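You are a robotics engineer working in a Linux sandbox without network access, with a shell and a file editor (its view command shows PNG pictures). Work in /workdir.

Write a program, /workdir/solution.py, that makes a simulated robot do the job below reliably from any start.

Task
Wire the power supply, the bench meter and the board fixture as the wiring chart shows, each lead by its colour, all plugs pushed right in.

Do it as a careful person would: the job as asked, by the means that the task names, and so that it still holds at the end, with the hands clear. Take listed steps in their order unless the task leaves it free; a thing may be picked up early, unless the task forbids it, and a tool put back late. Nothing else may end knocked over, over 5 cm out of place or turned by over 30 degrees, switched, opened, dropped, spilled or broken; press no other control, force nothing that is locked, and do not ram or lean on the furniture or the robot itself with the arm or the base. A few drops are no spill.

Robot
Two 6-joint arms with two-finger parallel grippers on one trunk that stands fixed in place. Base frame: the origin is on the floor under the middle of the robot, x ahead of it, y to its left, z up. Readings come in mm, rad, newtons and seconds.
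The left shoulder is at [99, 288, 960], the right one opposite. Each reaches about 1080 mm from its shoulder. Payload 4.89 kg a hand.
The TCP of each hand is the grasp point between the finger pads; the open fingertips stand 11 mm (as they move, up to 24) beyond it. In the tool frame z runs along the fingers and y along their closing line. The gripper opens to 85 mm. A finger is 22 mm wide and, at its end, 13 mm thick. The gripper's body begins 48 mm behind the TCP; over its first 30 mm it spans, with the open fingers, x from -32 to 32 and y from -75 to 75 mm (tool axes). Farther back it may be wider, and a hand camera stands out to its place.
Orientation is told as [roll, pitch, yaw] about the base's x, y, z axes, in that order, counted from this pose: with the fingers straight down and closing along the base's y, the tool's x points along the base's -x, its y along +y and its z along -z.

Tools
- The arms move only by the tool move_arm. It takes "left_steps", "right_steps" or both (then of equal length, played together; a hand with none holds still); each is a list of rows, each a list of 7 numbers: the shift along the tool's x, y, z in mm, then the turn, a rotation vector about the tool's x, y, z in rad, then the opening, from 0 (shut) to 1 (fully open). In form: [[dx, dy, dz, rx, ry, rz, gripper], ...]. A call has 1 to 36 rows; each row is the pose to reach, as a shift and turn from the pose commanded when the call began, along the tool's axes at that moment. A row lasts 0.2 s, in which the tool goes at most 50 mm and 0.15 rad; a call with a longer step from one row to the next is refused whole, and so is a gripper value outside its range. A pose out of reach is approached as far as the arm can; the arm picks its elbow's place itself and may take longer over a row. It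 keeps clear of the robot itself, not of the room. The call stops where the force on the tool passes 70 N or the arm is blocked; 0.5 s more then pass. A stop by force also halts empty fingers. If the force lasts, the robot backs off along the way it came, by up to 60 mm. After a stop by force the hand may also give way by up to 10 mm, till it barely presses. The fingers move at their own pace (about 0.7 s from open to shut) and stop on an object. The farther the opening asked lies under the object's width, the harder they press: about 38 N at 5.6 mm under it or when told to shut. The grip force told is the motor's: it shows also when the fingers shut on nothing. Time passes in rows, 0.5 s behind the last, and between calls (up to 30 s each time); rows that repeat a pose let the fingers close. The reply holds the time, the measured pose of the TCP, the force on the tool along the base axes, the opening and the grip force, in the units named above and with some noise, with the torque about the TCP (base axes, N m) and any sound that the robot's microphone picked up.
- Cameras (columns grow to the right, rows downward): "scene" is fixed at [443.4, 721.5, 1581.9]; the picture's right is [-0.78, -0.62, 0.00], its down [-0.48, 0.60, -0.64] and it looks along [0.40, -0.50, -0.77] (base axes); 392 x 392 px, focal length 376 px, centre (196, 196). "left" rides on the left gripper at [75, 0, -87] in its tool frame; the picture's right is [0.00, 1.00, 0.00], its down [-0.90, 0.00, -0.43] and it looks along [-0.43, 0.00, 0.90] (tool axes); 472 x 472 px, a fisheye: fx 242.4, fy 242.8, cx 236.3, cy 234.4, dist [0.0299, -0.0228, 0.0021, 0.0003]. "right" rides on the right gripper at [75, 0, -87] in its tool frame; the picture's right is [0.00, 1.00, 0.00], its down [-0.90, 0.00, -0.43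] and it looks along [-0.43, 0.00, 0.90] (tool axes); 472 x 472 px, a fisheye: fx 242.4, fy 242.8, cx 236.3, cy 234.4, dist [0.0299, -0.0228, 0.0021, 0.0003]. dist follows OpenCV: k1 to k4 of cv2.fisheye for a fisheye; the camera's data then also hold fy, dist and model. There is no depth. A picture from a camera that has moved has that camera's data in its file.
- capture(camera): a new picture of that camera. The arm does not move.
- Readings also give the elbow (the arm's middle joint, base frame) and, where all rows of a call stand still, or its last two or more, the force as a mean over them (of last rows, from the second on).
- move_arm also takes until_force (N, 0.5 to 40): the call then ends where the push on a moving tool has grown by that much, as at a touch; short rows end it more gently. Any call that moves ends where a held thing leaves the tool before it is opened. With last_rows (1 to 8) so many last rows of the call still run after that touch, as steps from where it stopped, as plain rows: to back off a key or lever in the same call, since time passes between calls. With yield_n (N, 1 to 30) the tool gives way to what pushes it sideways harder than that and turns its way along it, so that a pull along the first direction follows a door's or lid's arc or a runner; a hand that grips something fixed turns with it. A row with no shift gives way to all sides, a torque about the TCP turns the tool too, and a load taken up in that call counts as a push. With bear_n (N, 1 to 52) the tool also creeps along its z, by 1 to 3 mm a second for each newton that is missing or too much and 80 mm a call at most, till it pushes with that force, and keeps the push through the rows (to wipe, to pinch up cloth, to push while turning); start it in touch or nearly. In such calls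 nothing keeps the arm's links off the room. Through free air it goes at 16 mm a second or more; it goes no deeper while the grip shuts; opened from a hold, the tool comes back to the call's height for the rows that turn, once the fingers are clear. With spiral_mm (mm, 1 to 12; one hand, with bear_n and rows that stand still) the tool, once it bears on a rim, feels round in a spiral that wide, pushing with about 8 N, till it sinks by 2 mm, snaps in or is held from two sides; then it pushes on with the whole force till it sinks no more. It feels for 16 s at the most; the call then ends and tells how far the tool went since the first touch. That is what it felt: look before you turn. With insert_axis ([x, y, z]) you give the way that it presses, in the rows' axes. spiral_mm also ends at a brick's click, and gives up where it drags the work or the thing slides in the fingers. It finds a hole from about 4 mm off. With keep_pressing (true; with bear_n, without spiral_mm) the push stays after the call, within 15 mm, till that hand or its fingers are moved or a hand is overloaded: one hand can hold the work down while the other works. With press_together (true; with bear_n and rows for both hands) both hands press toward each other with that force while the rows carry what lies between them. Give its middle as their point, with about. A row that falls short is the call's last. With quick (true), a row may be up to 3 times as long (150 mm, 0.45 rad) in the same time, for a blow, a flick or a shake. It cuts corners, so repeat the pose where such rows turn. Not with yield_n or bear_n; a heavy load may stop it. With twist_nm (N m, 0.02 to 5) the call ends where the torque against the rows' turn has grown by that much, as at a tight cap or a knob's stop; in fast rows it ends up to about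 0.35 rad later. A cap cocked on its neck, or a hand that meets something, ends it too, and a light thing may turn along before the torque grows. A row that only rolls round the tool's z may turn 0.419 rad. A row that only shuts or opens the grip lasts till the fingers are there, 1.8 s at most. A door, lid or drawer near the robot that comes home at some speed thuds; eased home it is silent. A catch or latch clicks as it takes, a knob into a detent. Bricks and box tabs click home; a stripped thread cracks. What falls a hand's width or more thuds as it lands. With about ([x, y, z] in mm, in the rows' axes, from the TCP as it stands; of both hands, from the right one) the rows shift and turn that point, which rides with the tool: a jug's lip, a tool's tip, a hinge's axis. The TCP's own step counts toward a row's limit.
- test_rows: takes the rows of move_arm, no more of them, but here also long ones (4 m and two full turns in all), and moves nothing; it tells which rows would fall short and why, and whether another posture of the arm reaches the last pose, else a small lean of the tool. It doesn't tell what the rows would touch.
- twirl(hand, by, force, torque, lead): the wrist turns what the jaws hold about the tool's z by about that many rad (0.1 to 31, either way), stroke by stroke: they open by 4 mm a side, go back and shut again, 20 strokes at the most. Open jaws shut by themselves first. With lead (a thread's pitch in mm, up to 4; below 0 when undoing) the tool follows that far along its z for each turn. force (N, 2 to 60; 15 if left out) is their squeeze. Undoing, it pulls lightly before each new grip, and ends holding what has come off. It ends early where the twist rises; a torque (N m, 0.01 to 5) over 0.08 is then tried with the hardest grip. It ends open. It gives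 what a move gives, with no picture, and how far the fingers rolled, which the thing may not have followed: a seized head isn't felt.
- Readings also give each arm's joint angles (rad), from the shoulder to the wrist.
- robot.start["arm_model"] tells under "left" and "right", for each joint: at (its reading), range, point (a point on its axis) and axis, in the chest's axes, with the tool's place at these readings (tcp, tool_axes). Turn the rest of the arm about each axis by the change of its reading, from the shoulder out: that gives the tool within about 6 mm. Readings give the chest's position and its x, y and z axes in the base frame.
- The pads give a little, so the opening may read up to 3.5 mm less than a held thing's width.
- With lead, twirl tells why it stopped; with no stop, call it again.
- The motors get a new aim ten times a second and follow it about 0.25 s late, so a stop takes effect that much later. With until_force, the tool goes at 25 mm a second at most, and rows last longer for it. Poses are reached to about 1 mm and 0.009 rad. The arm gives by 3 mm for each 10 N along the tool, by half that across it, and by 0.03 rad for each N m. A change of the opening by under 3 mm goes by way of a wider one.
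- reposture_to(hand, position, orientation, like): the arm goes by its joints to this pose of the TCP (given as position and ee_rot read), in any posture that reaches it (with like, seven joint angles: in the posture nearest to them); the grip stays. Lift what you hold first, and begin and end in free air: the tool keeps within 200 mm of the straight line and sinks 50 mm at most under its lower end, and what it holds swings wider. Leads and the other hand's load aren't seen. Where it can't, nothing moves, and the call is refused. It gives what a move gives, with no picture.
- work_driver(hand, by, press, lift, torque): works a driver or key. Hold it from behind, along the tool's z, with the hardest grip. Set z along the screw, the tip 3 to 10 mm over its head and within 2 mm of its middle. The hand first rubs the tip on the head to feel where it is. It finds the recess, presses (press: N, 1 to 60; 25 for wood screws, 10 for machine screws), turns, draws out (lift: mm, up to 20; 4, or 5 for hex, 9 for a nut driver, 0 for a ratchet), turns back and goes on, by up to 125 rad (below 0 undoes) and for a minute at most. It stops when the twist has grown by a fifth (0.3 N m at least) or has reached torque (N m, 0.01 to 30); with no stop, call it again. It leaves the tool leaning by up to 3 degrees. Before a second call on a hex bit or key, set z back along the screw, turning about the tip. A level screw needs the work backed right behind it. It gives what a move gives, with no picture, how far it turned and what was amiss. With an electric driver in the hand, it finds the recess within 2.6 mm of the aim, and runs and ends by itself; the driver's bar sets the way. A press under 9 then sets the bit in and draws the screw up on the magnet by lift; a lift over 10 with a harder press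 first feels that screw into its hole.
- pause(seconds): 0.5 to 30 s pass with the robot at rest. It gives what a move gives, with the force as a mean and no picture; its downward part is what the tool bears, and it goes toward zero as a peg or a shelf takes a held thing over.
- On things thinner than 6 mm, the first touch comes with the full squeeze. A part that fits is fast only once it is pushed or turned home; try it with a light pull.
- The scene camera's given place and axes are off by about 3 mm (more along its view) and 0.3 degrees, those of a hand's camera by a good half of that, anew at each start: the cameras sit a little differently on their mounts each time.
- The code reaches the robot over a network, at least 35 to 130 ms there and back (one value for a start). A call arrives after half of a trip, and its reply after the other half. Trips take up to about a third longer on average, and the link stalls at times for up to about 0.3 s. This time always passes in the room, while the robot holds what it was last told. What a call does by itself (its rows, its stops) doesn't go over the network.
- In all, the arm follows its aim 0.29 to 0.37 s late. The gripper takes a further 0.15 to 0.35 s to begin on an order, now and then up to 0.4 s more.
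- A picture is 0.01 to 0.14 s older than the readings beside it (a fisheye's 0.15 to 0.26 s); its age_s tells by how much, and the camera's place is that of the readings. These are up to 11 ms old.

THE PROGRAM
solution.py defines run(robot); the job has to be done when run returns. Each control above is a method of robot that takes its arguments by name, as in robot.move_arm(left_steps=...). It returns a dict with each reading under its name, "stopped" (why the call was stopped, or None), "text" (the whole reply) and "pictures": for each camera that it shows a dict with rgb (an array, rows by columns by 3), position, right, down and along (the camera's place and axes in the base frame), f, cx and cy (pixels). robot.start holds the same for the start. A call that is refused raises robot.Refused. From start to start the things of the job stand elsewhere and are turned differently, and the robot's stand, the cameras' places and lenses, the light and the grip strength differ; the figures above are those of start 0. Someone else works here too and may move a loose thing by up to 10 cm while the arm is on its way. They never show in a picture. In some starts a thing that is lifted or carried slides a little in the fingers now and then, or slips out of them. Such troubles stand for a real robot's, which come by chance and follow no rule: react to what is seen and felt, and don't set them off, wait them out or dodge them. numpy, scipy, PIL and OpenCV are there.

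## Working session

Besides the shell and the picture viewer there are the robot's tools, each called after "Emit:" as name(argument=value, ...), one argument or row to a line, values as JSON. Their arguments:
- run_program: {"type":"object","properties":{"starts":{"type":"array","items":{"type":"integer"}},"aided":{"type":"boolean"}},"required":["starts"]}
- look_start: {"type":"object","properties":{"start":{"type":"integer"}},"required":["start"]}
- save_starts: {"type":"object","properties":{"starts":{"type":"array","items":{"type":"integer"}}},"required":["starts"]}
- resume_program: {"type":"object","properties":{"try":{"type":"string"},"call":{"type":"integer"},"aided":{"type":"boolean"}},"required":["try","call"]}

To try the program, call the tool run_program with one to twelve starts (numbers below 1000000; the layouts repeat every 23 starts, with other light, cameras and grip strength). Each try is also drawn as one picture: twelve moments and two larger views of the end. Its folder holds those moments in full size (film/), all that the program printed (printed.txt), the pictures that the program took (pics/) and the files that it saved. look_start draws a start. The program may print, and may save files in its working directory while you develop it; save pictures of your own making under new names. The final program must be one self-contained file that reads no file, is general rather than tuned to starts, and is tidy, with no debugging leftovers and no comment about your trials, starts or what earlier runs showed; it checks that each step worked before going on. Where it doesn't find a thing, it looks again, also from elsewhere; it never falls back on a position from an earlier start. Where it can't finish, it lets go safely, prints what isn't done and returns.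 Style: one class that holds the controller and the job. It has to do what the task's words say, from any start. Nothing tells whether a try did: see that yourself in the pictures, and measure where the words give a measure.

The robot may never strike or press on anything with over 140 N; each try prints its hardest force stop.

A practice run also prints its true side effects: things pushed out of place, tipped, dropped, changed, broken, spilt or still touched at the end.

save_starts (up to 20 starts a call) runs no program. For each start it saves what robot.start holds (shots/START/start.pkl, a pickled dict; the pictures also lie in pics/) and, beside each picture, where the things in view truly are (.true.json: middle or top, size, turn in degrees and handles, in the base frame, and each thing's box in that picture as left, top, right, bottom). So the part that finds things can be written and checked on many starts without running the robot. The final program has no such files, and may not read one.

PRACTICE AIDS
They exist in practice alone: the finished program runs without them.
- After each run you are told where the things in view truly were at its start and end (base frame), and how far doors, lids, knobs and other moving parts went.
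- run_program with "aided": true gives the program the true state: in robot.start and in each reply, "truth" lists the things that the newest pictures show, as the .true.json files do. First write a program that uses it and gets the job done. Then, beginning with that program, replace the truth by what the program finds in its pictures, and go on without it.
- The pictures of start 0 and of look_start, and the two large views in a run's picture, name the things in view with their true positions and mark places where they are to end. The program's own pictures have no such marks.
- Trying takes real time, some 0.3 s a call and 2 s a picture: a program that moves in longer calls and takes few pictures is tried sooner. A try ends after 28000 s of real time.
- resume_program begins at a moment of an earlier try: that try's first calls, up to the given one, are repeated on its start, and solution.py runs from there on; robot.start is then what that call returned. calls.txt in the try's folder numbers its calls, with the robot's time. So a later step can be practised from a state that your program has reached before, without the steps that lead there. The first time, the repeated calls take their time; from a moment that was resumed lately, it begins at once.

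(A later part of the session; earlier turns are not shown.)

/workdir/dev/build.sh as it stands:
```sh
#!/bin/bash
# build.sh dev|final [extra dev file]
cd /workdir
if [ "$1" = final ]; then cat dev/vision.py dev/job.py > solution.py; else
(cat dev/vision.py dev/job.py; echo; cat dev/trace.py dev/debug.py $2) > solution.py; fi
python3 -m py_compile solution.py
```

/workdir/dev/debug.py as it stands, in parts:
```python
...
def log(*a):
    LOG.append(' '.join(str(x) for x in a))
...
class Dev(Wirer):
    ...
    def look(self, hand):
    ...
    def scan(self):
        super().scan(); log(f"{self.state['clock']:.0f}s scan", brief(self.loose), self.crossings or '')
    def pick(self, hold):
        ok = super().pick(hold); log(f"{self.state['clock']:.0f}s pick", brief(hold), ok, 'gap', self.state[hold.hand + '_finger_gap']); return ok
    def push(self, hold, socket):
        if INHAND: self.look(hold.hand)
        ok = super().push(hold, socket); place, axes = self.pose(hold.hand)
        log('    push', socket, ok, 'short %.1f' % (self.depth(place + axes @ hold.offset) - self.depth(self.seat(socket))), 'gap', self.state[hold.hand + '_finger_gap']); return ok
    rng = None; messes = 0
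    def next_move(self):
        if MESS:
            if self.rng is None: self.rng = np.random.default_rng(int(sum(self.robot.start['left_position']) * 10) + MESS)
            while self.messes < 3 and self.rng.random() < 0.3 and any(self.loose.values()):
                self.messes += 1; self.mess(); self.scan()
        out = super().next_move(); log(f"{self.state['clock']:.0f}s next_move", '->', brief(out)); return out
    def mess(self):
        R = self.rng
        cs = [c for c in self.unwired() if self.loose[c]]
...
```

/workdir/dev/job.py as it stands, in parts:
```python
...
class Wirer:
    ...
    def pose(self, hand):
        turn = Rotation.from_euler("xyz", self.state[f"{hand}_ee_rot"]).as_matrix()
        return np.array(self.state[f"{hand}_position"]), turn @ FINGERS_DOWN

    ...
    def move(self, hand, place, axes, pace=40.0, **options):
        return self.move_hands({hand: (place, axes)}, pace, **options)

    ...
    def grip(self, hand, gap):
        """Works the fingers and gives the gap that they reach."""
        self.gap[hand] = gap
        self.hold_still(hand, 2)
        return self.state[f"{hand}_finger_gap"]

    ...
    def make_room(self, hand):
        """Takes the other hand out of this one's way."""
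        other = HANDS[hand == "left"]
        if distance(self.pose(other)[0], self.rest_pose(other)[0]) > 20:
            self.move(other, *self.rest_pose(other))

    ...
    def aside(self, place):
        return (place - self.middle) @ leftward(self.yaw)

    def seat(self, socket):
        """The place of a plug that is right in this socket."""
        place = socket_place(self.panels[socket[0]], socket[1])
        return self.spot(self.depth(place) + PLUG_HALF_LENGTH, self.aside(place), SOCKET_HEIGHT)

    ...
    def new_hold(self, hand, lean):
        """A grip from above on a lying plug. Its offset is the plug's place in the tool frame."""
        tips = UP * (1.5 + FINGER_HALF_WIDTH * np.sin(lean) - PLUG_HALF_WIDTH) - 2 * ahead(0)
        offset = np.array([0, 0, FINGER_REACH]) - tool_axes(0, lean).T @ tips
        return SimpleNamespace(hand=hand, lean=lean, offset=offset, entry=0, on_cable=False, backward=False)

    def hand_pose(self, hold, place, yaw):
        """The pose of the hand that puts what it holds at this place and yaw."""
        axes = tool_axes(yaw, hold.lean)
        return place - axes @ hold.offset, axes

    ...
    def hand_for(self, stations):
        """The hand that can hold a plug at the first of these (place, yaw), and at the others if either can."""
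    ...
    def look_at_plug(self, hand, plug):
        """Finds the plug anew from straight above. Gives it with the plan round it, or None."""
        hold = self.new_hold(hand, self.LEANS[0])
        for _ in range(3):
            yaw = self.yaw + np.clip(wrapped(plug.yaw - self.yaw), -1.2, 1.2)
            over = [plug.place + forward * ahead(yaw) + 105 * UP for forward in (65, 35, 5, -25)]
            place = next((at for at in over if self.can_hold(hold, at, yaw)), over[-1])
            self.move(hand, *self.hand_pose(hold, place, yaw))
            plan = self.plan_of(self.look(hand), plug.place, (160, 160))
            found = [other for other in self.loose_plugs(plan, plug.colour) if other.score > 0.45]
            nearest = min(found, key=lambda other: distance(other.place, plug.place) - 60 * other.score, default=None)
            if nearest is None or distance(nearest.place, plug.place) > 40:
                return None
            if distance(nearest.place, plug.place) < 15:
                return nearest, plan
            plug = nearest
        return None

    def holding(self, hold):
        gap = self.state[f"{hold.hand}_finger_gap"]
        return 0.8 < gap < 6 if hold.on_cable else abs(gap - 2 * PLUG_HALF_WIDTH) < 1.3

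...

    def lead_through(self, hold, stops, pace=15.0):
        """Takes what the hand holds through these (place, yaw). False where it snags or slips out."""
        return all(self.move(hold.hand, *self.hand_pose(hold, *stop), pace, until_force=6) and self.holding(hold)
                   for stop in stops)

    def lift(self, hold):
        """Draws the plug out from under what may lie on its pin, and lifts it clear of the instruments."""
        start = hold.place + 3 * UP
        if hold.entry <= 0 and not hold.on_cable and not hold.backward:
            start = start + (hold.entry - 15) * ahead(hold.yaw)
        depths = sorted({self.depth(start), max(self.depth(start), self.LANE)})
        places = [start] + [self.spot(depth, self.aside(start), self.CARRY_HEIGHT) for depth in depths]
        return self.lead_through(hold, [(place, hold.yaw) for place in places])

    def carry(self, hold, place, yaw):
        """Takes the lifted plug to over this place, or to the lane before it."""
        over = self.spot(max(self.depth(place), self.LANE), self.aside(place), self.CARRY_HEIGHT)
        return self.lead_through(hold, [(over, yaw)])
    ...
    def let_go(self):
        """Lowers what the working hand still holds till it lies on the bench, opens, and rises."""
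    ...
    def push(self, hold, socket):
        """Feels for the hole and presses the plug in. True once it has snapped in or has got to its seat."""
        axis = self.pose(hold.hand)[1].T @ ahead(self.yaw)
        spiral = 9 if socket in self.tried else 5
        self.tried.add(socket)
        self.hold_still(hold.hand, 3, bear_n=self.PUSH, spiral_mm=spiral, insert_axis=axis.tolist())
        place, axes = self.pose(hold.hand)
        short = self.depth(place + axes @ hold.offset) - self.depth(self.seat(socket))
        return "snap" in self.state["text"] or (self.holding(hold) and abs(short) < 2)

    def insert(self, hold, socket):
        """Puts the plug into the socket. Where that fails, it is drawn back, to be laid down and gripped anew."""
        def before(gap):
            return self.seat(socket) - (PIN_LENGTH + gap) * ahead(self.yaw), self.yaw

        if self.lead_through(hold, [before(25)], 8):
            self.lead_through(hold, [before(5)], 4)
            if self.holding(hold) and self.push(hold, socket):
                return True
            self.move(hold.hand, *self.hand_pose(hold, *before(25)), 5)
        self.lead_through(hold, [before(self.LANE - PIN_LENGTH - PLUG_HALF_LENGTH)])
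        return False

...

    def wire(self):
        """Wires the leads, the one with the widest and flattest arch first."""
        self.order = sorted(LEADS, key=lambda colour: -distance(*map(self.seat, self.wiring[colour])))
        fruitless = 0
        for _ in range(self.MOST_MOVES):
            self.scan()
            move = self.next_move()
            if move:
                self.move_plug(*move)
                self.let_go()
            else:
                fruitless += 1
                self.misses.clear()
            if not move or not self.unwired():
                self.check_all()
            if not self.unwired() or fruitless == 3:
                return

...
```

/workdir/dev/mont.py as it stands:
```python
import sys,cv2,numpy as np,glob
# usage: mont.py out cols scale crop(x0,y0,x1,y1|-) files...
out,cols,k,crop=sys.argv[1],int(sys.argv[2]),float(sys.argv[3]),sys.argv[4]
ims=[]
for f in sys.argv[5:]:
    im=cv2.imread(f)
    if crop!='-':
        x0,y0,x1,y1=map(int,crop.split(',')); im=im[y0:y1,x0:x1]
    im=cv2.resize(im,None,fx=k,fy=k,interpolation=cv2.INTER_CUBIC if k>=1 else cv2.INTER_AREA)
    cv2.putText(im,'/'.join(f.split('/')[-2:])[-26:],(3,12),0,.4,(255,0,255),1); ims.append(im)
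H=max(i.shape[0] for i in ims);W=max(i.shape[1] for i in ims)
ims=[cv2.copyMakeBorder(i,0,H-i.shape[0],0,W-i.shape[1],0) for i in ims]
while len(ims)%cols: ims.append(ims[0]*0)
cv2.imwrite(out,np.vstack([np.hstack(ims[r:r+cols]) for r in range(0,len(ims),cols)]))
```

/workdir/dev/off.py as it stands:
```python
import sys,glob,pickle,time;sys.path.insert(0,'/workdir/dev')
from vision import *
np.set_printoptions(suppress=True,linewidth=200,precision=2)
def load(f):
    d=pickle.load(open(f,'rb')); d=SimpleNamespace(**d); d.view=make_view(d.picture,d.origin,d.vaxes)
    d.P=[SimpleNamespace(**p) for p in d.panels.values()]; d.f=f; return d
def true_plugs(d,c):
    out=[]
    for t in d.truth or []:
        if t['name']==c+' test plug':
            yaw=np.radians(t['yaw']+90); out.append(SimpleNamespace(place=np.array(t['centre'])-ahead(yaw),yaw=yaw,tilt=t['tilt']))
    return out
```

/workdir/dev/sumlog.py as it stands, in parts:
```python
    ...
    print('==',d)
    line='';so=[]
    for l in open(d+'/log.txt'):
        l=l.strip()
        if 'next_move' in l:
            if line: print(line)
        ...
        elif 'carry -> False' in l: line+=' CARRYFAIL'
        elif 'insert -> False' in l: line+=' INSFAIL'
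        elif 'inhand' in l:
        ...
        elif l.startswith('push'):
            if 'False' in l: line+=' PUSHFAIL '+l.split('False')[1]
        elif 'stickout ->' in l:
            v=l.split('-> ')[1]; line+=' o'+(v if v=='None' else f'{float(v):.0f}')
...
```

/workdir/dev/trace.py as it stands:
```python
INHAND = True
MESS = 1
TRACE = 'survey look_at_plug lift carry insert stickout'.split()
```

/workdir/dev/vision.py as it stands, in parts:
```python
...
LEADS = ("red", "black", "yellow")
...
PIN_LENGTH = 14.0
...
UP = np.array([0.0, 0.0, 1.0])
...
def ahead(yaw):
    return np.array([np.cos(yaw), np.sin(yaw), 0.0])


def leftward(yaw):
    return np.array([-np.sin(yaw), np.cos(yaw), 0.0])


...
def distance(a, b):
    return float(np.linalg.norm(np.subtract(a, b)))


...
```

View /tmp/m.png

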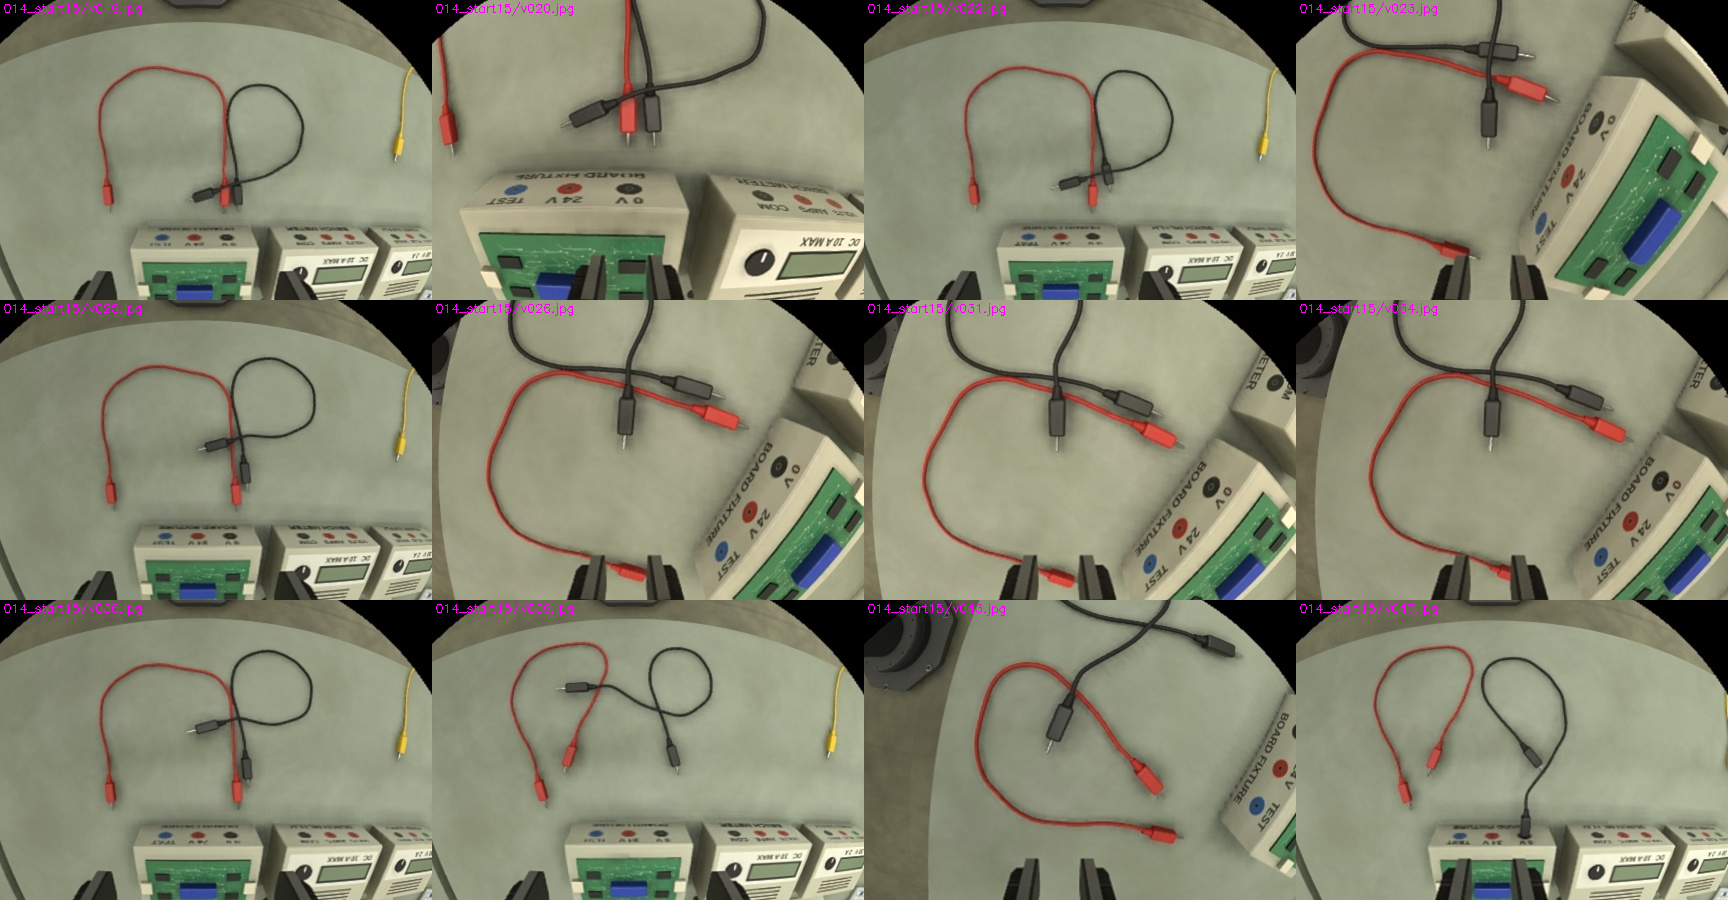

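```bash
cd /workdir && python3 - <<'EOF'
p='dev/debug.py'; s=open(p).read()
def rep(a,b):
    global s
    assert s.count(a)==1,(s.count(a),a)
    s=s.replace(a,b)
rep('''        if INHAND: self.look(hold.hand)
''','''        if DROP:
            if self.rng is None: self.rng = np.random.default_rng(int(sum(self.robot.start['left_position']) * 10) + DROP)
            near = [f for f in self.filled if distance(self.seat(f), self.seat(socket)) < 60]
            if self.messes < 3 and self.rng.random() < (0.6 if near else 0.1):
                self.messes += 1; place, axes = self.pose(hold.hand)
                to = np.sign(self.aside(self.seat(near[0])) - self.aside(place)) if near else 0
                self.move(hold.hand, place + leftward(0) * to * self.rng.uniform(-3, 9) + ahead(0) * self.rng.uniform(-10, 2), axes)
                self.grip(hold.hand, self.APPROACH_GAP); log('      !', 'DROPPED'); self.move(hold.hand, place + 30 * UP, axes); self.grip(hold.hand, 0)
                return False
        if INHAND: self.look(hold.hand)
''')
rep('''    rng = None; messes = 0
''','''    def lead_through(self, hold, stops, pace=15.0):
        ok = super().lead_through(hold, stops, pace)
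        if not ok and not self.state['stopped']: log('      !', 'gap', self.state[hold.hand + '_finger_gap'])
        return ok
    pulled = False
    def check_all(self):
        if DROP and not self.pulled:
            self.pulled = True
            socket = list(self.filled)[self.rng.integers(len(self.filled))]; seat = self.seat(socket)
            hand = self.hand_for([(seat, self.yaw)]); self.gap[hand] = self.APPROACH_GAP; self.make_room(hand)
            hold = self.hold = self.new_hold(hand, self.LEANS[1]); place, axes = self.hand_pose(hold, seat, self.yaw)
            self.move(hand, place + 80 * UP, axes); self.move(hand, place, axes, 5, until_force=6); self.grip(hand, 0)
            out = self.rng.choice([6, 25]); log(f"{self.state['clock']:.0f}s MESS pull", socket, out)
            self.move(hand, place - (out + 2) * ahead(0), axes, 2); self.grip(hand, self.APPROACH_GAP); self.let_go()
        super().check_all()
    rng = None; messes = 0
''')
open(p,'w').write(s)
open('dev/trace.py','w').write("INHAND = False\nMESS = 0\nDROP = 1\nTRACE = 'survey look_at_plug lift carry insert stickout'.split()\n")
EOF
dev/build.sh dev
```

```text
(no output)
```

Emit:
run_program(
  starts=[22,47,48,49,51,52],
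  aided=true,
)

```text
start 22: the program ran to its end; ended at 605 s after 331 calls; force stops 0; side effects: none; picture: runs/015_start22/film.png
truly, at the start (base frame, mm): yellow test lead middle [683.0, 331.0, 743.0]; yellow test plug middle [785.0, 435.0, 746.0], turned -80.0 degrees; yellow test plug middle [814.0, 268.0, 746.0], turned -80.0 degrees; black test lead middle [700.0, 147.0, 743.0]; black test plug middle [833.0, 206.0, 746.0], turned -102.0 degrees; black test plug middle [797.0, 39.0, 746.0], turned -102.0 degrees; red test lead middle [736.0, -233.0, 743.0]; red test plug middle [796.0, -100.0, 746.0], turned -60.0 degrees; red test plug middle [880.0, -248.0, 746.0], turned -60.0 degrees
truly, at the end (base frame, mm): yellow test lead middle [756.0, 20.0, 759.0]; yellow test plug middle [872.0, 95.0, 780.0], turned -90.0 degrees; yellow test plug middle [872.0, -60.0, 780.0], turned -90.0 degrees; black test lead middle [782.0, 140.0, 757.0]; black test plug middle [872.0, 295.0, 780.0], turned -90.0 degrees; black test plug middle [872.0, -15.0, 780.0], turned -90.0 degrees; red test lead middle [759.0, 240.0, 757.0]; red test plug middle [872.0, 340.0, 780.0], turned -90.0 degrees; red test plug middle [871.0, 140.0, 779.0], turned -90.0 degrees
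Done: all six plugs are right in.

start 47: the program ran to its end; ended at 778 s after 421 calls; force stops 0; side effects: none; picture: runs/015_start47/film.png
truly, at the start (base frame, mm): yellow test lead middle [754.0, 372.0, 743.0]; yellow test plug middle [898.0, 385.0, 746.0], turned -121.0 degrees; yellow test plug middle [812.0, 239.0, 746.0], turned -121.0 degrees; black test lead middle [641.0, -20.0, 743.0]; black test plug middle [785.0, -6.0, 746.0], turned -120.0 degrees; black test plug middle [700.0, -153.0, 746.0], turned -120.0 degrees; red test lead middle [704.0, -309.0, 743.0]; red test plug middle [775.0, -182.0, 746.0], turned -65.0 degrees; red test plug middle [847.0, -336.0, 746.0], turned -65.0 degrees
truly, at the end (base frame, mm): yellow test lead middle [756.0, -80.0, 758.0]; yellow test plug middle [872.0, -5.0, 780.0], turned -90.0 degrees; yellow test plug middle [872.0, -160.0, 780.0], turned -90.0 degrees; black test lead middle [780.0, 39.0, 756.0]; black test plug middle [872.0, 194.0, 780.0], turned -90.0 degrees; black test plug middle [869.0, -115.0, 780.0], turned -91.0 degrees; red test lead middle [759.0, 136.0, 757.0]; red test plug middle [872.0, 240.0, 780.0], turned -90.0 degrees; red test plug middle [872.0, 40.0, 780.0], turned -90.0 degrees
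Done: all six plugs are right in.

start 48: the program ran to its end; ended at 836 s after 451 calls; force stops 0; side effects: none; picture: runs/015_start48/film.png
truly, at the start (base frame, mm): yellow test lead middle [737.0, 454.0, 743.0]; yellow test plug middle [870.0, 514.0, 746.0], turned -101.0 degrees; yellow test plug middle [836.0, 347.0, 746.0], turned -101.0 degrees; black test lead middle [613.0, 65.0, 742.0]; black test plug middle [682.0, 193.0, 746.0], turned -64.0 degrees; black test plug middle [756.0, 40.0, 746.0], turned -64.0 degrees; red test lead middle [728.0, -143.0, 743.0]; red test plug middle [812.0, -25.0, 746.0], turned -71.0 degrees; red test plug middle [867.0, -186.0, 746.0], turned -71.0 degrees
truly, at the end (base frame, mm): yellow test lead middle [756.0, 17.0, 757.0]; yellow test plug middle [872.0, 95.0, 780.0], turned -90.0 degrees; yellow test plug middle [872.0, -60.0, 780.0], turned -90.0 degrees; black test lead middle [782.0, 139.0, 756.0]; black test plug middle [872.0, 295.0, 780.0], turned -90.0 degrees; black test plug middle [872.0, -15.0, 780.0], turned -90.0 degrees; red test lead middle [760.0, 236.0, 757.0]; red test plug middle [872.0, 340.0, 780.0], turned -90.0 degrees; red test plug middle [872.0, 140.0, 780.0], turned -90.0 degrees
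Done: all six plugs are right in.

start 49: the program ran to its end; ended at 914 s after 492 calls; force stops 0; side effects: none; picture: runs/015_start49/film.png
truly, at the start (base frame, mm): yellow test lead middle [686.0, 540.0, 743.0]; yellow test plug middle [830.0, 554.0, 746.0], turned -120.0 degrees; yellow test plug middle [745.0, 407.0, 747.0], turned -121.0 degrees; black test lead middle [705.0, 365.0, 743.0]; black test plug middle [850.0, 359.0, 746.0], turned -128.0 degrees; black test plug middle [745.0, 226.0, 746.0], turned -128.0 degrees; red test lead middle [687.0, 28.0, 743.0]; red test plug middle [809.0, 107.0, 746.0], turned -93.0 degrees; red test plug middle [801.0, -63.0, 746.0], turned -93.0 degrees
truly, at the end (base frame, mm): yellow test lead middle [756.0, 119.0, 758.0]; yellow test plug middle [872.0, 195.0, 780.0], turned -90.0 degrees; yellow test plug middle [872.0, 40.0, 780.0], turned -90.0 degrees; black test lead middle [782.0, 239.0, 756.0]; black test plug middle [872.0, 395.0, 780.0], turned -90.0 degrees; black test plug middle [872.0, 85.0, 780.0], turned -90.0 degrees; red test lead middle [760.0, 333.0, 757.0]; red test plug middle [872.0, 440.0, 780.0], turned -90.0 degrees; red test plug middle [872.0, 240.0, 780.0], turned -90.0 degrees
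Done: all six plugs are right in.

start 51: the program ran to its end; ended at 1614 s after 817 calls; force stops 0; side effects: none; picture: runs/015_start51/film.png
truly, at the start (base frame, mm): yellow test lead middle [662.0, 342.0, 743.0]; yellow test plug middle [764.0, 446.0, 746.0], turned -80.0 degrees; yellow test plug middle [792.0, 278.0, 746.0], turned -80.0 degrees; black test lead middle [680.0, 34.0, 743.0]; black test plug middle [779.0, 140.0, 746.0], turned -79.0 degrees; black test plug middle [812.0, -26.0, 746.0], turned -79.0 degrees; red test lead middle [670.0, -236.0, 743.0]; red test plug middle [761.0, -122.0, 746.0], turned -75.0 degrees; red test plug middle [806.0, -286.0, 746.0], turned -75.0 degrees
truly, at the end (base frame, mm): yellow test lead middle [756.0, -31.0, 758.0]; yellow test plug middle [872.0, 45.0, 780.0], turned -90.0 degrees; yellow test plug middle [872.0, -110.0, 780.0], turned -90.0 degrees; black test lead middle [781.0, 91.0, 756.0]; black test plug middle [872.0, 245.0, 780.0], turned -90.0 degrees; black test plug middle [872.0, -65.0, 780.0], turned -90.0 degrees; red test lead middle [759.0, 192.0, 756.0]; red test plug middle [871.0, 290.0, 780.0], turned -90.0 degrees; red test plug middle [872.0, 90.0, 780.0], turned -90.0 degrees
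Done: all six plugs are right in.

start 52: the program ran to its end; ended at 950 s after 514 calls; force stops 0; side effects: none; picture: runs/015_start52/film.png
truly, at the start (base frame, mm): yellow test lead middle [677.0, 397.0, 743.0]; yellow test plug middle [821.0, 418.0, 746.0], turned -118.0 degrees; yellow test plug middle [742.0, 267.0, 746.0], turned -118.0 degrees; black test lead middle [713.0, 118.0, 743.0]; black test plug middle [841.0, 186.0, 746.0], turned -98.0 degrees; black test plug middle [817.0, 17.0, 746.0], turned -98.0 degrees; red test lead middle [653.0, -174.0, 743.0]; red test plug middle [767.0, -84.0, 746.0], turned -87.0 degrees; red test plug middle [775.0, -254.0, 746.0], turned -87.0 degrees
truly, at the end (base frame, mm): yellow test lead middle [756.0, -34.0, 758.0]; yellow test plug middle [872.0, 45.0, 780.0], turned -90.0 degrees; yellow test plug middle [872.0, -110.0, 780.0], turned -90.0 degrees; black test lead middle [781.0, 89.0, 756.0]; black test plug middle [872.0, 244.0, 780.0], turned -90.0 degrees; black test plug middle [872.0, -65.0, 780.0], turned -90.0 degrees; red test lead middle [759.0, 188.0, 756.0]; red test plug middle [871.0, 290.0, 780.0], turned -90.0 degrees; red test plug middle [872.0, 90.0, 780.0], turned -90.0 degrees
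Done: all six plugs are right in.
```

```bash
cd /workdir && python3 dev/sumlog.py runs/015_start* | grep -v " g1[23].[0-9]\( f\)\?\( o-\?[012]\)\?$" | sed 's/{DROPPED}/DROP/; s/PUSHFAIL.*INSFAIL/INSFAIL/; s/{gap 0.[0-9]}//g' | cut -c1-230
```

```text
== runs/015_start22
416s yel 713/36 -3° s0.99 > boa1: v040 L g12.8 DROP  INSFAIL
467s yel 853/-46 5° s0.92 > boa1: v043 R e0 CABLE g3.1
557s MESS pull ('bench meter', 1) 6 o2 o2 o0 o7 o0 o-0 o-0
== runs/015_start47
269s red 690/107 18° s0.99 > pow1: v029 L g13.1 DROP  INSFAIL
323s red 853/241 8° s1.00 > pow1: v032 L e0 CABLE g2.9
363s red 735/176 6° s1.00 > pow1: v035 L g13.2 DROP  INSFAIL
414s red 853/239 7° s1.00 > pow1: v038 L e0 CABLE g1.1
453s red 731/164 2° s0.99 > pow1: v041 L g12.9 DROP  INSFAIL
501s red 857/235 3° s1.00 > pow1: v044 L e0 CABLE g2.6
744s MESS pull ('board fixture', 0) 6 o0 o2 o0 o-0 o-2 o-0
== runs/015_start48
311s red 697/201 12° s0.98 > pow1: v032 L g13.2 DROP  INSFAIL
365s red 852/319 -1° s1.00 > pow1: v035 L e0 CABLE g3.2
405s red 733/255 2° s0.98 > pow1: v038 L g13.3 DROP  INSFAIL
455s red 852/340 6° s1.00 > pow1: v041 L e0 CABLE g2.6
594s yel 752/361 42° s0.97 > ben2: v051 L g13.3 DROP  INSFAIL
650s yel 841/96 -22° s0.91 > ben2: v054 L e0 CABLE g3.2
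785s MESS pull ('bench meter', 2) 6 o0 o1 o6 o0 o-0 o-0 o-1
== runs/015_start49
334s red 696/300 11° s1.00 > pow1: v032 L g12.6 DROP  INSFAIL
387s red 852/420 -3° s1.00 > pow1: v035 L e0 CABLE g3.2
427s red 723/505 40° s1.00 > pow1: v038 L e-12 g13.0 DROP  INSFAIL
479s red 851/435 -4° s1.00 > pow1: v041 L e0 CABLE g3.3
728s MESS pull ('power supply', 1) 25 {731.4 [heard: pop] [[-0.4, -0.3, -0.3]]} o0 o-0 o1 o-0 o-0 oNone
762s red 846/438 -6° s1.00 > pow1: v066 L20 g13.2 DROP  INSFAIL
810s red 852/432 -6° s1.00 > pow1: v069 L e0 CABLE g3.6
851s red 723/537 44° s0.99 > pow1: v072 L g13.3 o0 o0 o0 o-0 o0 o0 o0
== runs/015_start51
272s red 698/156 13° s0.99 > pow1: v029 L g13.4 DROP  INSFAIL
327s red 850/279 2° s1.00 > pow1: v032 L e0 CABLE g2.6
368s red 733/212 6° s0.99 > pow1: v035 L g12.7 {402.4 [ touch: [5.6, 0.2, 1.2]] [[-2.3, -0.2, 2.0]]} INSFAIL
425s red 723/292 33° s1.00 > pow1: v038 L g13.1 DROP  INSFAIL
474s red 855/285 6° s1.00 > pow1: v041 L e0 CABLE g2.4
516s red 737/214 7° s0.99 > pow1: v044 L g12.8 {552.9 [ touch: [10.2, 2.0, 3.9]] [[-2.4, 0.2, 1.1]]} INSFAIL f
576s red 723/292 33° s1.00 > pow1: v047 L g13.0 DROP  INSFAIL
625s red 854/269 3° s1.00 > pow1: v050 L e0 CABLE g3.0
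665s red 733/200 5° s0.99 > pow1: v053 L g13.0 {703.6 [ touch: [10.1, -2.0, 5.2]] [[-2.5, 1.0, -0.2]]} INSFAIL
726s red 725/295 34° s1.00 > pow1: v056 L g13.4 {758.2 [ touch: [9.8, -0.4, 3.2]] [[-3.7, -0.7, 1.4]]} INSFAIL
780s red 727/294 34° s1.00 > pow1: v059 L g12.8 {815.0 [ touch: [9.8, -1.3, 3.4]] [[-2.5, 0.1, -1.7]]} INSFAIL
837s red 723/292 34° s1.00 > pow1: v062 L g12.7 {869.9 [ touch: [5.6, 0.0, 1.4]] [[-2.9, 0.2, 1.8]]} INSFAIL
892s red 726/292 33° s1.00 > pow1: v065 L g12.8 {925.4 [ touch: [5.4, 0.0, 1.2]] [[-4.3, 0.0, 2.3]]} INSFAIL
947s red 725/292 34° s1.00 > pow1: v068 L g13.2 {980.7 [ touch: [6.2, 0.0, 1.4]] [[-2.5, -0.4, -0.1]]} INSFAIL
1002s red 726/292 34° s1.00 > pow1: v071 L g12.7 {1036.8 [ touch: [9.8, 0.0, 4.1]] [[-4.4, 0.3, 1.9]]} INSFAIL f
1059s red 725/294 33° s1.00 > pow1: v074 L g13.4 {1092.4 [ touch: [9.0, 1.5, 1.9]] [[-1.7, -0.5, 1.8]]} INSFAIL
1115s red 725/291 33° s1.00 > pow1: v077 L g12.6 {1154.0 [ touch: [9.5, -1.5, 6.0]] [[-1.9, 0.6, 2.0]]} INSFAIL
1176s red 723/293 33° s1.00 > pow1: v080 L g13.2 {1212.6 [ touch: [7.5, -0.2, 2.4]] [[-2.7, -0.1, -1.4]]} INSFAIL
1449s MESS pull ('bench meter', 1) 25 {1452.5 [heard: pop] [[0.4, -0.7, -0.4]]} o0 o-1 o0 oNone o2 o2
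1497s red 847/84 -8° s0.96 > ben1: v105 L e0 CABLE g2.9
1540s red 731/155 -6° s0.94 > ben1: v108 L g13.1 o0 o0 o-0 o0 o-0 o0 o2
== runs/015_start52
312s red 701/152 10° s0.97 > pow1: v032 L g12.7 DROP  INSFAIL
365s red 848/277 2° s1.00 > pow1: v035 L e0 CABLE g3.0
406s red 734/204 2° s0.98 > pow1: v038 L g13.1 DROP  INSFAIL
455s red 855/290 7° s0.99 > pow1: v041 L e0 CABLE g2.9
495s red 734/224 2° s0.99 > pow1: v044 L g12.7 DROP  INSFAIL
546s red 855/292 7° s1.00 > pow1: v047 L e0 CABLE g2.0
685s yel 746/311 43° s0.98 > ben2: v057 L g13.0 spiral[14.1, -0.4, 4.1] o0
798s MESS pull ('bench meter', 2) 25 {801.5 [heard: pop] [[0.3, 0.5, 0.1]]} o1 o0 oNone o0 o0 o0
846s yel 841/53 2° s0.90 > ben2: v072 L e0 CABLE g3.0
886s yel 733/-17 5° s0.94 > ben2: v075 R g12.6 o2 o0 o1 o0 o0 o0 o1
```

```bash
cd /workdir && awk '/^726s next_move/,/^892s next_move/' runs/015_start51/log.txt | cut -c1-200; python3 - <<'EOF'
import sys;sys.path.insert(0,'/workdir/dev')
from off import *
for n in (29,35,44,56,59,62,65,80,83):
    d=load(f'/workdir/runs/015_start51/v{n:03d}.pkl'); print(n,d.who,[{k:t[k] for k in t if k in('centre','yaw','tilt')} for t in d.truth if t['name']=='red test plug'])
print(d.panels)
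EOF
R=runs/015_start51; python3 dev/mont.py /tmp/m.png 4 1.0 40,0,472,300 $R/v029.jpg $R/v032.jpg $R/v035.jpg $R/v056.jpg $R/v059.jpg $R/v062.jpg $R/v083.jpg $R/v084.jpg; grep -n " 8[0-2][0-9]\.[0-9] s" $R/calls.txt
```

```text
726s next_move -> [<red [725. 295.] 34 s1.00> [871. 289. 780.] [power supply 1]]
    v056 left look_at_plug
733s look_at_plug -> [<red [724. 293.] 34 s1.00> <..>]
741s pick <left lean10 e0> True gap 13.4
745s lift -> True
749s carry -> True
      ! 758.2 ['the left tool went since the first touch: [9.8, -0.4, 3.2]'] [[-3.7, -0.7, 1.4]]
    push ('power supply', 1) False short 6.8 gap 12.9
763s insert -> False
767s carry -> True
    v057 left scan
780s scan [[<red [727. 294.] 34 s1.00>] [] [<yellow [780. 381.] 21 s0.92> <yellow [762. 447.] -6 s0.88>]] {('red', 'black')}
780s next_move -> [<red [727. 294.] 34 s1.00> [871. 289. 780.] [power supply 1]]
    v059 left look_at_plug
787s look_at_plug -> [<red [726. 294.] 35 s1.00> <..>]
796s pick <left lean10 e0> True gap 12.8
800s lift -> True
803s carry -> True
      ! 815.0 ['the left tool went since the first touch: [9.8, -1.3, 3.4]'] [[-2.5, 0.1, -1.7]]
    push ('power supply', 1) False short 3.5 gap 12.7
820s insert -> False
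824s carry -> True
    v060 left scan
837s scan [[<red [723. 292.] 34 s1.00>] [] [<yellow [778. 381.] 22 s0.94> <yellow [761. 447.] -6 s0.91>]] {('red', 'black')}
837s next_move -> [<red [723. 292.] 34 s1.00> [871. 289. 780.] [power supply 1]]
    v062 left look_at_plug
844s look_at_plug -> [<red [724. 293.] 33 s1.00> <..>]
852s pick <left lean10 e0> True gap 12.7
857s lift -> True
860s carry -> True
      ! 869.9 ['the left tool went since the first touch: [5.6, 0.0, 1.4]'] [[-2.9, 0.2, 1.8]]
    push ('power supply', 1) False short 2.3 gap 12.7
875s insert -> False
878s carry -> True
    v063 left scan
892s scan [[<red [726. 292.] 33 s1.00>] [] [<yellow [779. 381.] 20 s0.96> <yellow [762. 447.] -6 s0.91>]] {('red', 'black')}
892s next_move -> [<red [726. 292.] 33 s1.00> [871. 289. 780.] [power supply 1]]
29 look_at_plug [{'centre': [700.0, 158.0, 746.0], 'yaw': -76.0, 'tilt': 90}, {'centre': [872.0, 90.0, 780.0], 'yaw': -90.0, 'tilt': 89}]
35 look_at_plug [{'centre': [734.0, 213.0, 748.0], 'yaw': -85.0, 'tilt': 85}, {'centre': [872.0, 90.0, 780.0], 'yaw': -90.0, 'tilt': 90}]
44 look_at_plug [{'centre': [737.0, 214.0, 748.0], 'yaw': -84.0, 'tilt': 85}, {'centre': [872.0, 90.0, 780.0], 'yaw': -90.0, 'tilt': 90}]
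56 look_at_plug [{'centre': [726.0, 295.0, 748.0], 'yaw': -55.0, 'tilt': 85}, {'centre': [872.0, 90.0, 780.0], 'yaw': -90.0, 'tilt': 90}]
59 look_at_plug [{'centre': [728.0, 295.0, 748.0], 'yaw': -55.0, 'tilt': 85}, {'centre': [872.0, 90.0, 780.0], 'yaw': -90.0, 'tilt': 90}]
62 look_at_plug [{'centre': [725.0, 293.0, 748.0], 'yaw': -57.0, 'tilt': 85}, {'centre': [872.0, 90.0, 780.0], 'yaw': -90.0, 'tilt': 90}]
65 look_at_plug [{'centre': [726.0, 293.0, 748.0], 'yaw': -57.0, 'tilt': 85}, {'centre': [872.0, 90.0, 780.0], 'yaw': -90.0, 'tilt': 90}]
80 look_at_plug [{'centre': [724.0, 294.0, 748.0], 'yaw': -56.0, 'tilt': 85}, {'centre': [872.0, 90.0, 780.0], 'yaw': -90.0, 'tilt': 90}]
83 look_at_plug [{'centre': [726.0, 294.0, 748.0], 'yaw': -56.0, 'tilt': 85}, {'centre': [872.0, 90.0, 780.0], 'yaw': -90.0, 'tilt': 90}]
{'power supply': {'place': array([885.11, 289.41, 780.42]), 'yaw': np.float64(0.002324593959243343)}, 'board fixture': {'place': array([ 884.46, -109.79,  780.31]), 'yaw': np.float64(0.00240846603407697)}, 'bench meter': {'place': array([884.47,  90.53, 779.69]), 'yaw': np.float64(0.0017705648031847846)}}
419:419 803.2 s move_arm
420:420 806.0 s move_arm
421:421 808.0 s move_arm
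422:422 815.0 s move_arm
423:423 817.4 s move_arm
424:424 820.1 s move_arm
425:425 823.7 s move_arm
426:426 826.5 s move_arm
427:427 827.9 s move_arm
428:428 829.3 s move_arm
```

View /tmp/m.png

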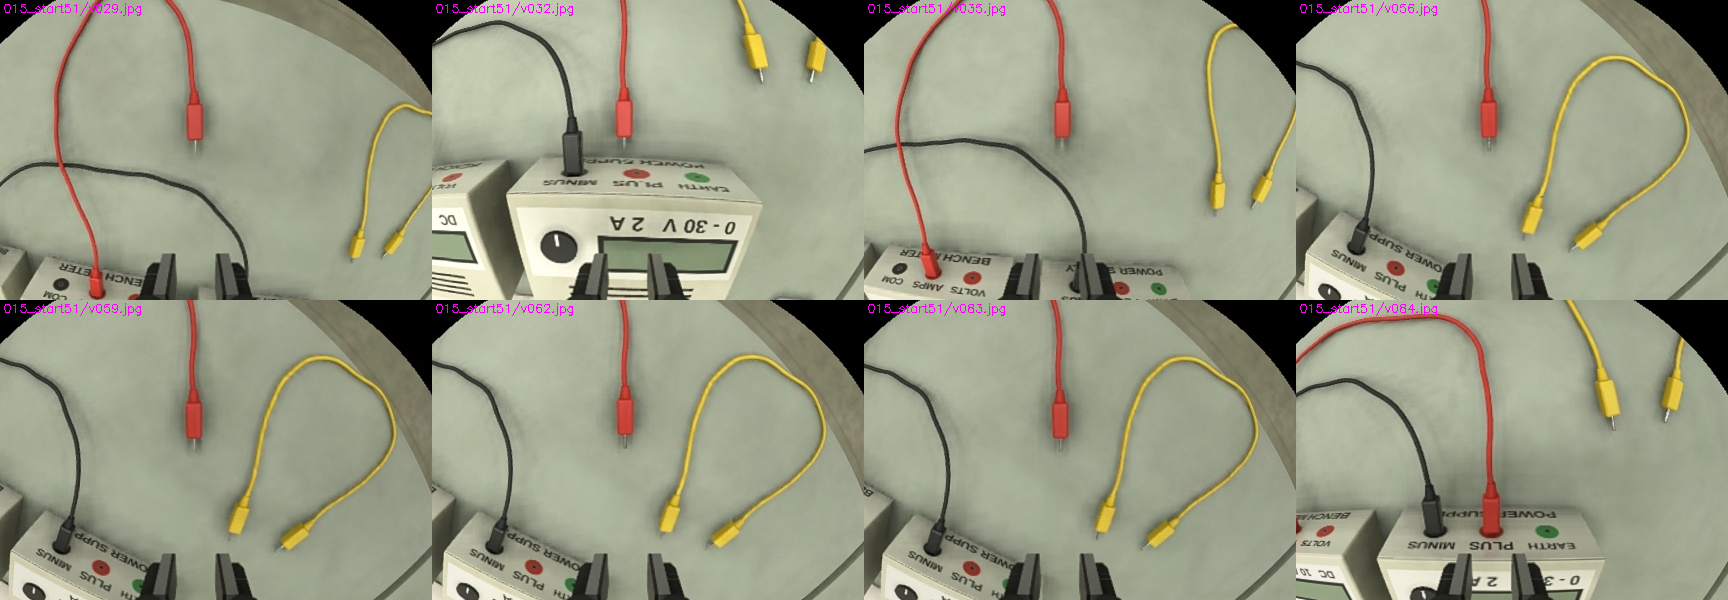

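```bash
cd /workdir && python3 - <<'EOF'
p='dev/job.py'; s=open(p).read()
def rep(a,b):
    global s
    assert s.count(a)==1,(s.count(a),a)
    s=s.replace(a,b)
rep('''True once it has snapped in or has got to its seat."""''','''True once it has snapped in or its pin is well in the hole."""''')
rep('''(self.holding(hold) and abs(short) < 2)''','''(self.holding(hold) and -2 < short < PIN_LENGTH / 2)''')
rep('''        for _ in range(3):
            if out is None or out < self.MOST_STICKOUT:
                break''','''        for limit in (self.MOST_STICKOUT - 1, self.MOST_STICKOUT, self.MOST_STICKOUT, self.MOST_STICKOUT):
            if out is None or out < limit:
                break''')
open(p,'w').write(s)
p='dev/debug.py'; s=open(p).read()
rep('''    pulled = False
''','''    def wire(self):
        if RESUME: self.order = list(LEADS); self.check_all()
        super().wire()
    pulled = False
''')
open(p,'w').write(s)
open('dev/trace.py','w').write("INHAND = True\nMESS = 0\nDROP = 0\nRESUME = 1\nTRACE = 'survey look_at_plug lift carry insert stickout'.split()\n")
EOF
dev/build.sh dev; grep -n " 7[67][0-9]\.[0-9] s" runs/015_start51/calls.txt
```

```text
396:396 760.5 s move_arm
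397:397 763.2 s move_arm
398:398 766.8 s move_arm
399:399 769.6 s move_arm
400:400 771.0 s move_arm
401:401 772.6 s move_arm
402:402 773.8 s move_arm
403:403 777.4 s move_arm
404:404 778.5 s pause
405:405 778.7 s capture
```

Emit:
resume_program(
  try="runs/015_start51",
  call=403,
  aided=true,
)

```text
start 51: the program ran to its end; ended at 848 s after 41 calls; force stops 0; side effects: none; picture: runs/016_start51/film.png
truly, at the start (base frame, mm): yellow test lead middle [662.0, 342.0, 743.0]; yellow test plug middle [764.0, 446.0, 746.0], turned -80.0 degrees; yellow test plug middle [792.0, 278.0, 746.0], turned -80.0 degrees; black test lead middle [680.0, 34.0, 743.0]; black test plug middle [779.0, 140.0, 746.0], turned -79.0 degrees; black test plug middle [812.0, -26.0, 746.0], turned -79.0 degrees; red test lead middle [670.0, -236.0, 743.0]; red test plug middle [761.0, -122.0, 746.0], turned -75.0 degrees; red test plug middle [806.0, -286.0, 746.0], turned -75.0 degrees
truly, at the end (base frame, mm): yellow test lead middle [656.0, 401.0, 743.0]; yellow test plug middle [763.0, 447.0, 746.0], turned -97.0 degrees; yellow test plug middle [781.0, 382.0, 746.0], turned -69.0 degrees; black test lead middle [781.0, 91.0, 756.0]; black test plug middle [872.0, 245.0, 780.0], turned -90.0 degrees; black test plug middle [872.0, -65.0, 780.0], turned -91.0 degrees; red test lead middle [748.0, 175.0, 750.0]; red test plug middle [855.0, 279.0, 746.0], turned -77.0 degrees; red test plug middle [872.0, 90.0, 780.0], turned -90.0 degrees
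Not done: the instruments or the wiring chart were not found.
```

```bash
cd /workdir && python3 - <<'EOF'
p='dev/debug.py'; s=open(p).read()
def rep(a,b):
    global s
    assert s.count(a)==1,(s.count(a),a)
    s=s.replace(a,b)
rep('''    pulled = False
''','''    def insert(self, hold, socket):
        if PITCH and socket not in self.tried:
            if self.rng is None: self.rng = np.random.default_rng(int(sum(self.robot.start['left_position']) * 10) + PITCH)
            d = self.rng.choice([-1, 1]) * self.rng.uniform(4, 9 if hold.lean < 0.2 else 5); hold.lean += np.radians(d); log('      !', f'PITCH {d:.0f}')
        return super().insert(hold, socket)
    pulled = False
''')
open(p,'w').write(s)
open('dev/trace.py','w').write("INHAND = False\nMESS = 0\nDROP = 0\nRESUME = 0\nPITCH = 1\nTRACE = 'survey look_at_plug lift carry stickout'.split()\n")
p='dev/sumlog.py'; s=open(p).read()
rep("""elif 'insert -> False' in l: line+=' INSFAIL'""","""elif 'insert -> False' in l: pass""")
rep("""if 'False' in l: line+=' PUSHFAIL '+l.split('False')[1]""","""if 'False' in l: line+=' PUSHFAIL '+l.split('False')[1]
            elif 'snap' not in prev: line+=' nosnap'+l.split('True')[1]""")
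rep("""        l=l.strip()
""","""        prev=cur; cur=l=l.strip()
""")
rep("line='';so=[]","line='';cur=''")
open(p,'w').write(s)
EOF
dev/build.sh dev
```

```text
(no output)
```

Emit:
run_program(
  starts=[51,53,54,56],
  aided=true,
)

```text
start 51: the program ran to its end; ended at 574 s after 314 calls; force stops 0; side effects: none; picture: runs/017_start51/film.png
truly, at the start (base frame, mm): yellow test lead middle [662.0, 342.0, 743.0]; yellow test plug middle [764.0, 446.0, 746.0], turned -80.0 degrees; yellow test plug middle [792.0, 278.0, 746.0], turned -80.0 degrees; black test lead middle [680.0, 34.0, 743.0]; black test plug middle [779.0, 140.0, 746.0], turned -79.0 degrees; black test plug middle [812.0, -26.0, 746.0], turned -79.0 degrees; red test lead middle [670.0, -236.0, 743.0]; red test plug middle [761.0, -122.0, 746.0], turned -75.0 degrees; red test plug middle [806.0, -286.0, 746.0], turned -75.0 degrees
truly, at the end (base frame, mm): yellow test lead middle [756.0, -31.0, 758.0]; yellow test plug middle [872.0, 45.0, 780.0], turned -90.0 degrees; yellow test plug middle [872.0, -110.0, 780.0], turned -90.0 degrees; black test lead middle [781.0, 90.0, 756.0]; black test plug middle [872.0, 245.0, 780.0], turned -90.0 degrees; black test plug middle [872.0, -65.0, 780.0], turned -90.0 degrees; red test lead middle [759.0, 189.0, 758.0]; red test plug middle [872.0, 290.0, 780.0], turned -90.0 degrees; red test plug middle [872.0, 90.0, 780.0], turned -90.0 degrees
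Done: all six plugs are right in.

start 53: the program ran to its end; ended at 541 s after 288 calls; force stops 0; side effects: none; picture: runs/017_start53/film.png
truly, at the start (base frame, mm): yellow test lead middle [691.0, 204.0, 743.0]; yellow test plug middle [730.0, 344.0, 746.0], turned -52.0 degrees; yellow test plug middle [836.0, 211.0, 746.0], turned -52.0 degrees; black test lead middle [634.0, -14.0, 742.0]; black test plug middle [714.0, 108.0, 746.0], turned -69.0 degrees; black test plug middle [774.0, -51.0, 746.0], turned -69.0 degrees; red test lead middle [668.0, -208.0, 743.0]; red test plug middle [809.0, -173.0, 746.0], turned -112.0 degrees; red test plug middle [746.0, -331.0, 746.0], turned -112.0 degrees
truly, at the end (base frame, mm): yellow test lead middle [756.0, -81.0, 758.0]; yellow test plug middle [872.0, -5.0, 780.0], turned -90.0 degrees; yellow test plug middle [872.0, -160.0, 780.0], turned -90.0 degrees; black test lead middle [781.0, 39.0, 756.0]; black test plug middle [872.0, 195.0, 780.0], turned -90.0 degrees; black test plug middle [872.0, -115.0, 780.0], turned -90.0 degrees; red test lead middle [759.0, 138.0, 757.0]; red test plug middle [872.0, 240.0, 780.0], turned -90.0 degrees; red test plug middle [872.0, 40.0, 780.0], turned -90.0 degrees
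Done: all six plugs are right in.

start 54: the program ran to its end; ended at 600 s after 322 calls; force stops 0; side effects: none; picture: runs/017_start54/film.png
truly, at the start (base frame, mm): yellow test lead middle [685.0, 483.0, 743.0]; yellow test plug middle [828.0, 509.0, 746.0], turned -115.0 degrees; yellow test plug middle [755.0, 356.0, 746.0], turned -115.0 degrees; black test lead middle [671.0, 159.0, 743.0]; black test plug middle [726.0, 293.0, 746.0], turned -58.0 degrees; black test plug middle [815.0, 149.0, 746.0], turned -58.0 degrees; red test lead middle [670.0, -31.0, 743.0]; red test plug middle [786.0, 57.0, 746.0], turned -88.0 degrees; red test plug middle [790.0, -113.0, 746.0], turned -88.0 degrees
truly, at the end (base frame, mm): yellow test lead middle [756.0, 68.0, 758.0]; yellow test plug middle [872.0, 145.0, 780.0], turned -90.0 degrees; yellow test plug middle [872.0, -10.0, 780.0], turned -90.0 degrees; black test lead middle [782.0, 189.0, 756.0]; black test plug middle [872.0, 345.0, 780.0], turned -90.0 degrees; black test plug middle [872.0, 35.0, 780.0], turned -90.0 degrees; red test lead middle [759.0, 287.0, 757.0]; red test plug middle [872.0, 390.0, 780.0], turned -90.0 degrees; red test plug middle [872.0, 189.0, 780.0], turned -90.0 degrees
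Done: all six plugs are right in.

start 56: the program ran to its end; ended at 586 s after 305 calls; force stops 0; side effects: none; picture: runs/017_start56/film.png
truly, at the start (base frame, mm): yellow test lead middle [653.0, 295.0, 743.0]; yellow test plug middle [787.0, 350.0, 746.0], turned -104.0 degrees; yellow test plug middle [747.0, 185.0, 746.0], turned -104.0 degrees; black test lead middle [595.0, -54.0, 740.0]; black test plug middle [714.0, 29.0, 746.0], turned -91.0 degrees; black test plug middle [711.0, -141.0, 746.0], turned -91.0 degrees; red test lead middle [703.0, -334.0, 743.0]; red test plug middle [757.0, -199.0, 746.0], turned -57.0 degrees; red test plug middle [848.0, -342.0, 746.0], turned -57.0 degrees
truly, at the end (base frame, mm): yellow test lead middle [756.0, -81.0, 758.0]; yellow test plug middle [872.0, -5.0, 780.0], turned -90.0 degrees; yellow test plug middle [872.0, -160.0, 780.0], turned -90.0 degrees; black test lead middle [781.0, 39.0, 756.0]; black test plug middle [872.0, 195.0, 780.0], turned -90.0 degrees; black test plug middle [872.0, -115.0, 780.0], turned -90.0 degrees; red test lead middle [759.0, 138.0, 757.0]; red test plug middle [872.0, 240.0, 780.0], turned -90.0 degrees; red test plug middle [872.0, 40.0, 780.0], turned -90.0 degrees
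Done: all six plugs are right in.
```

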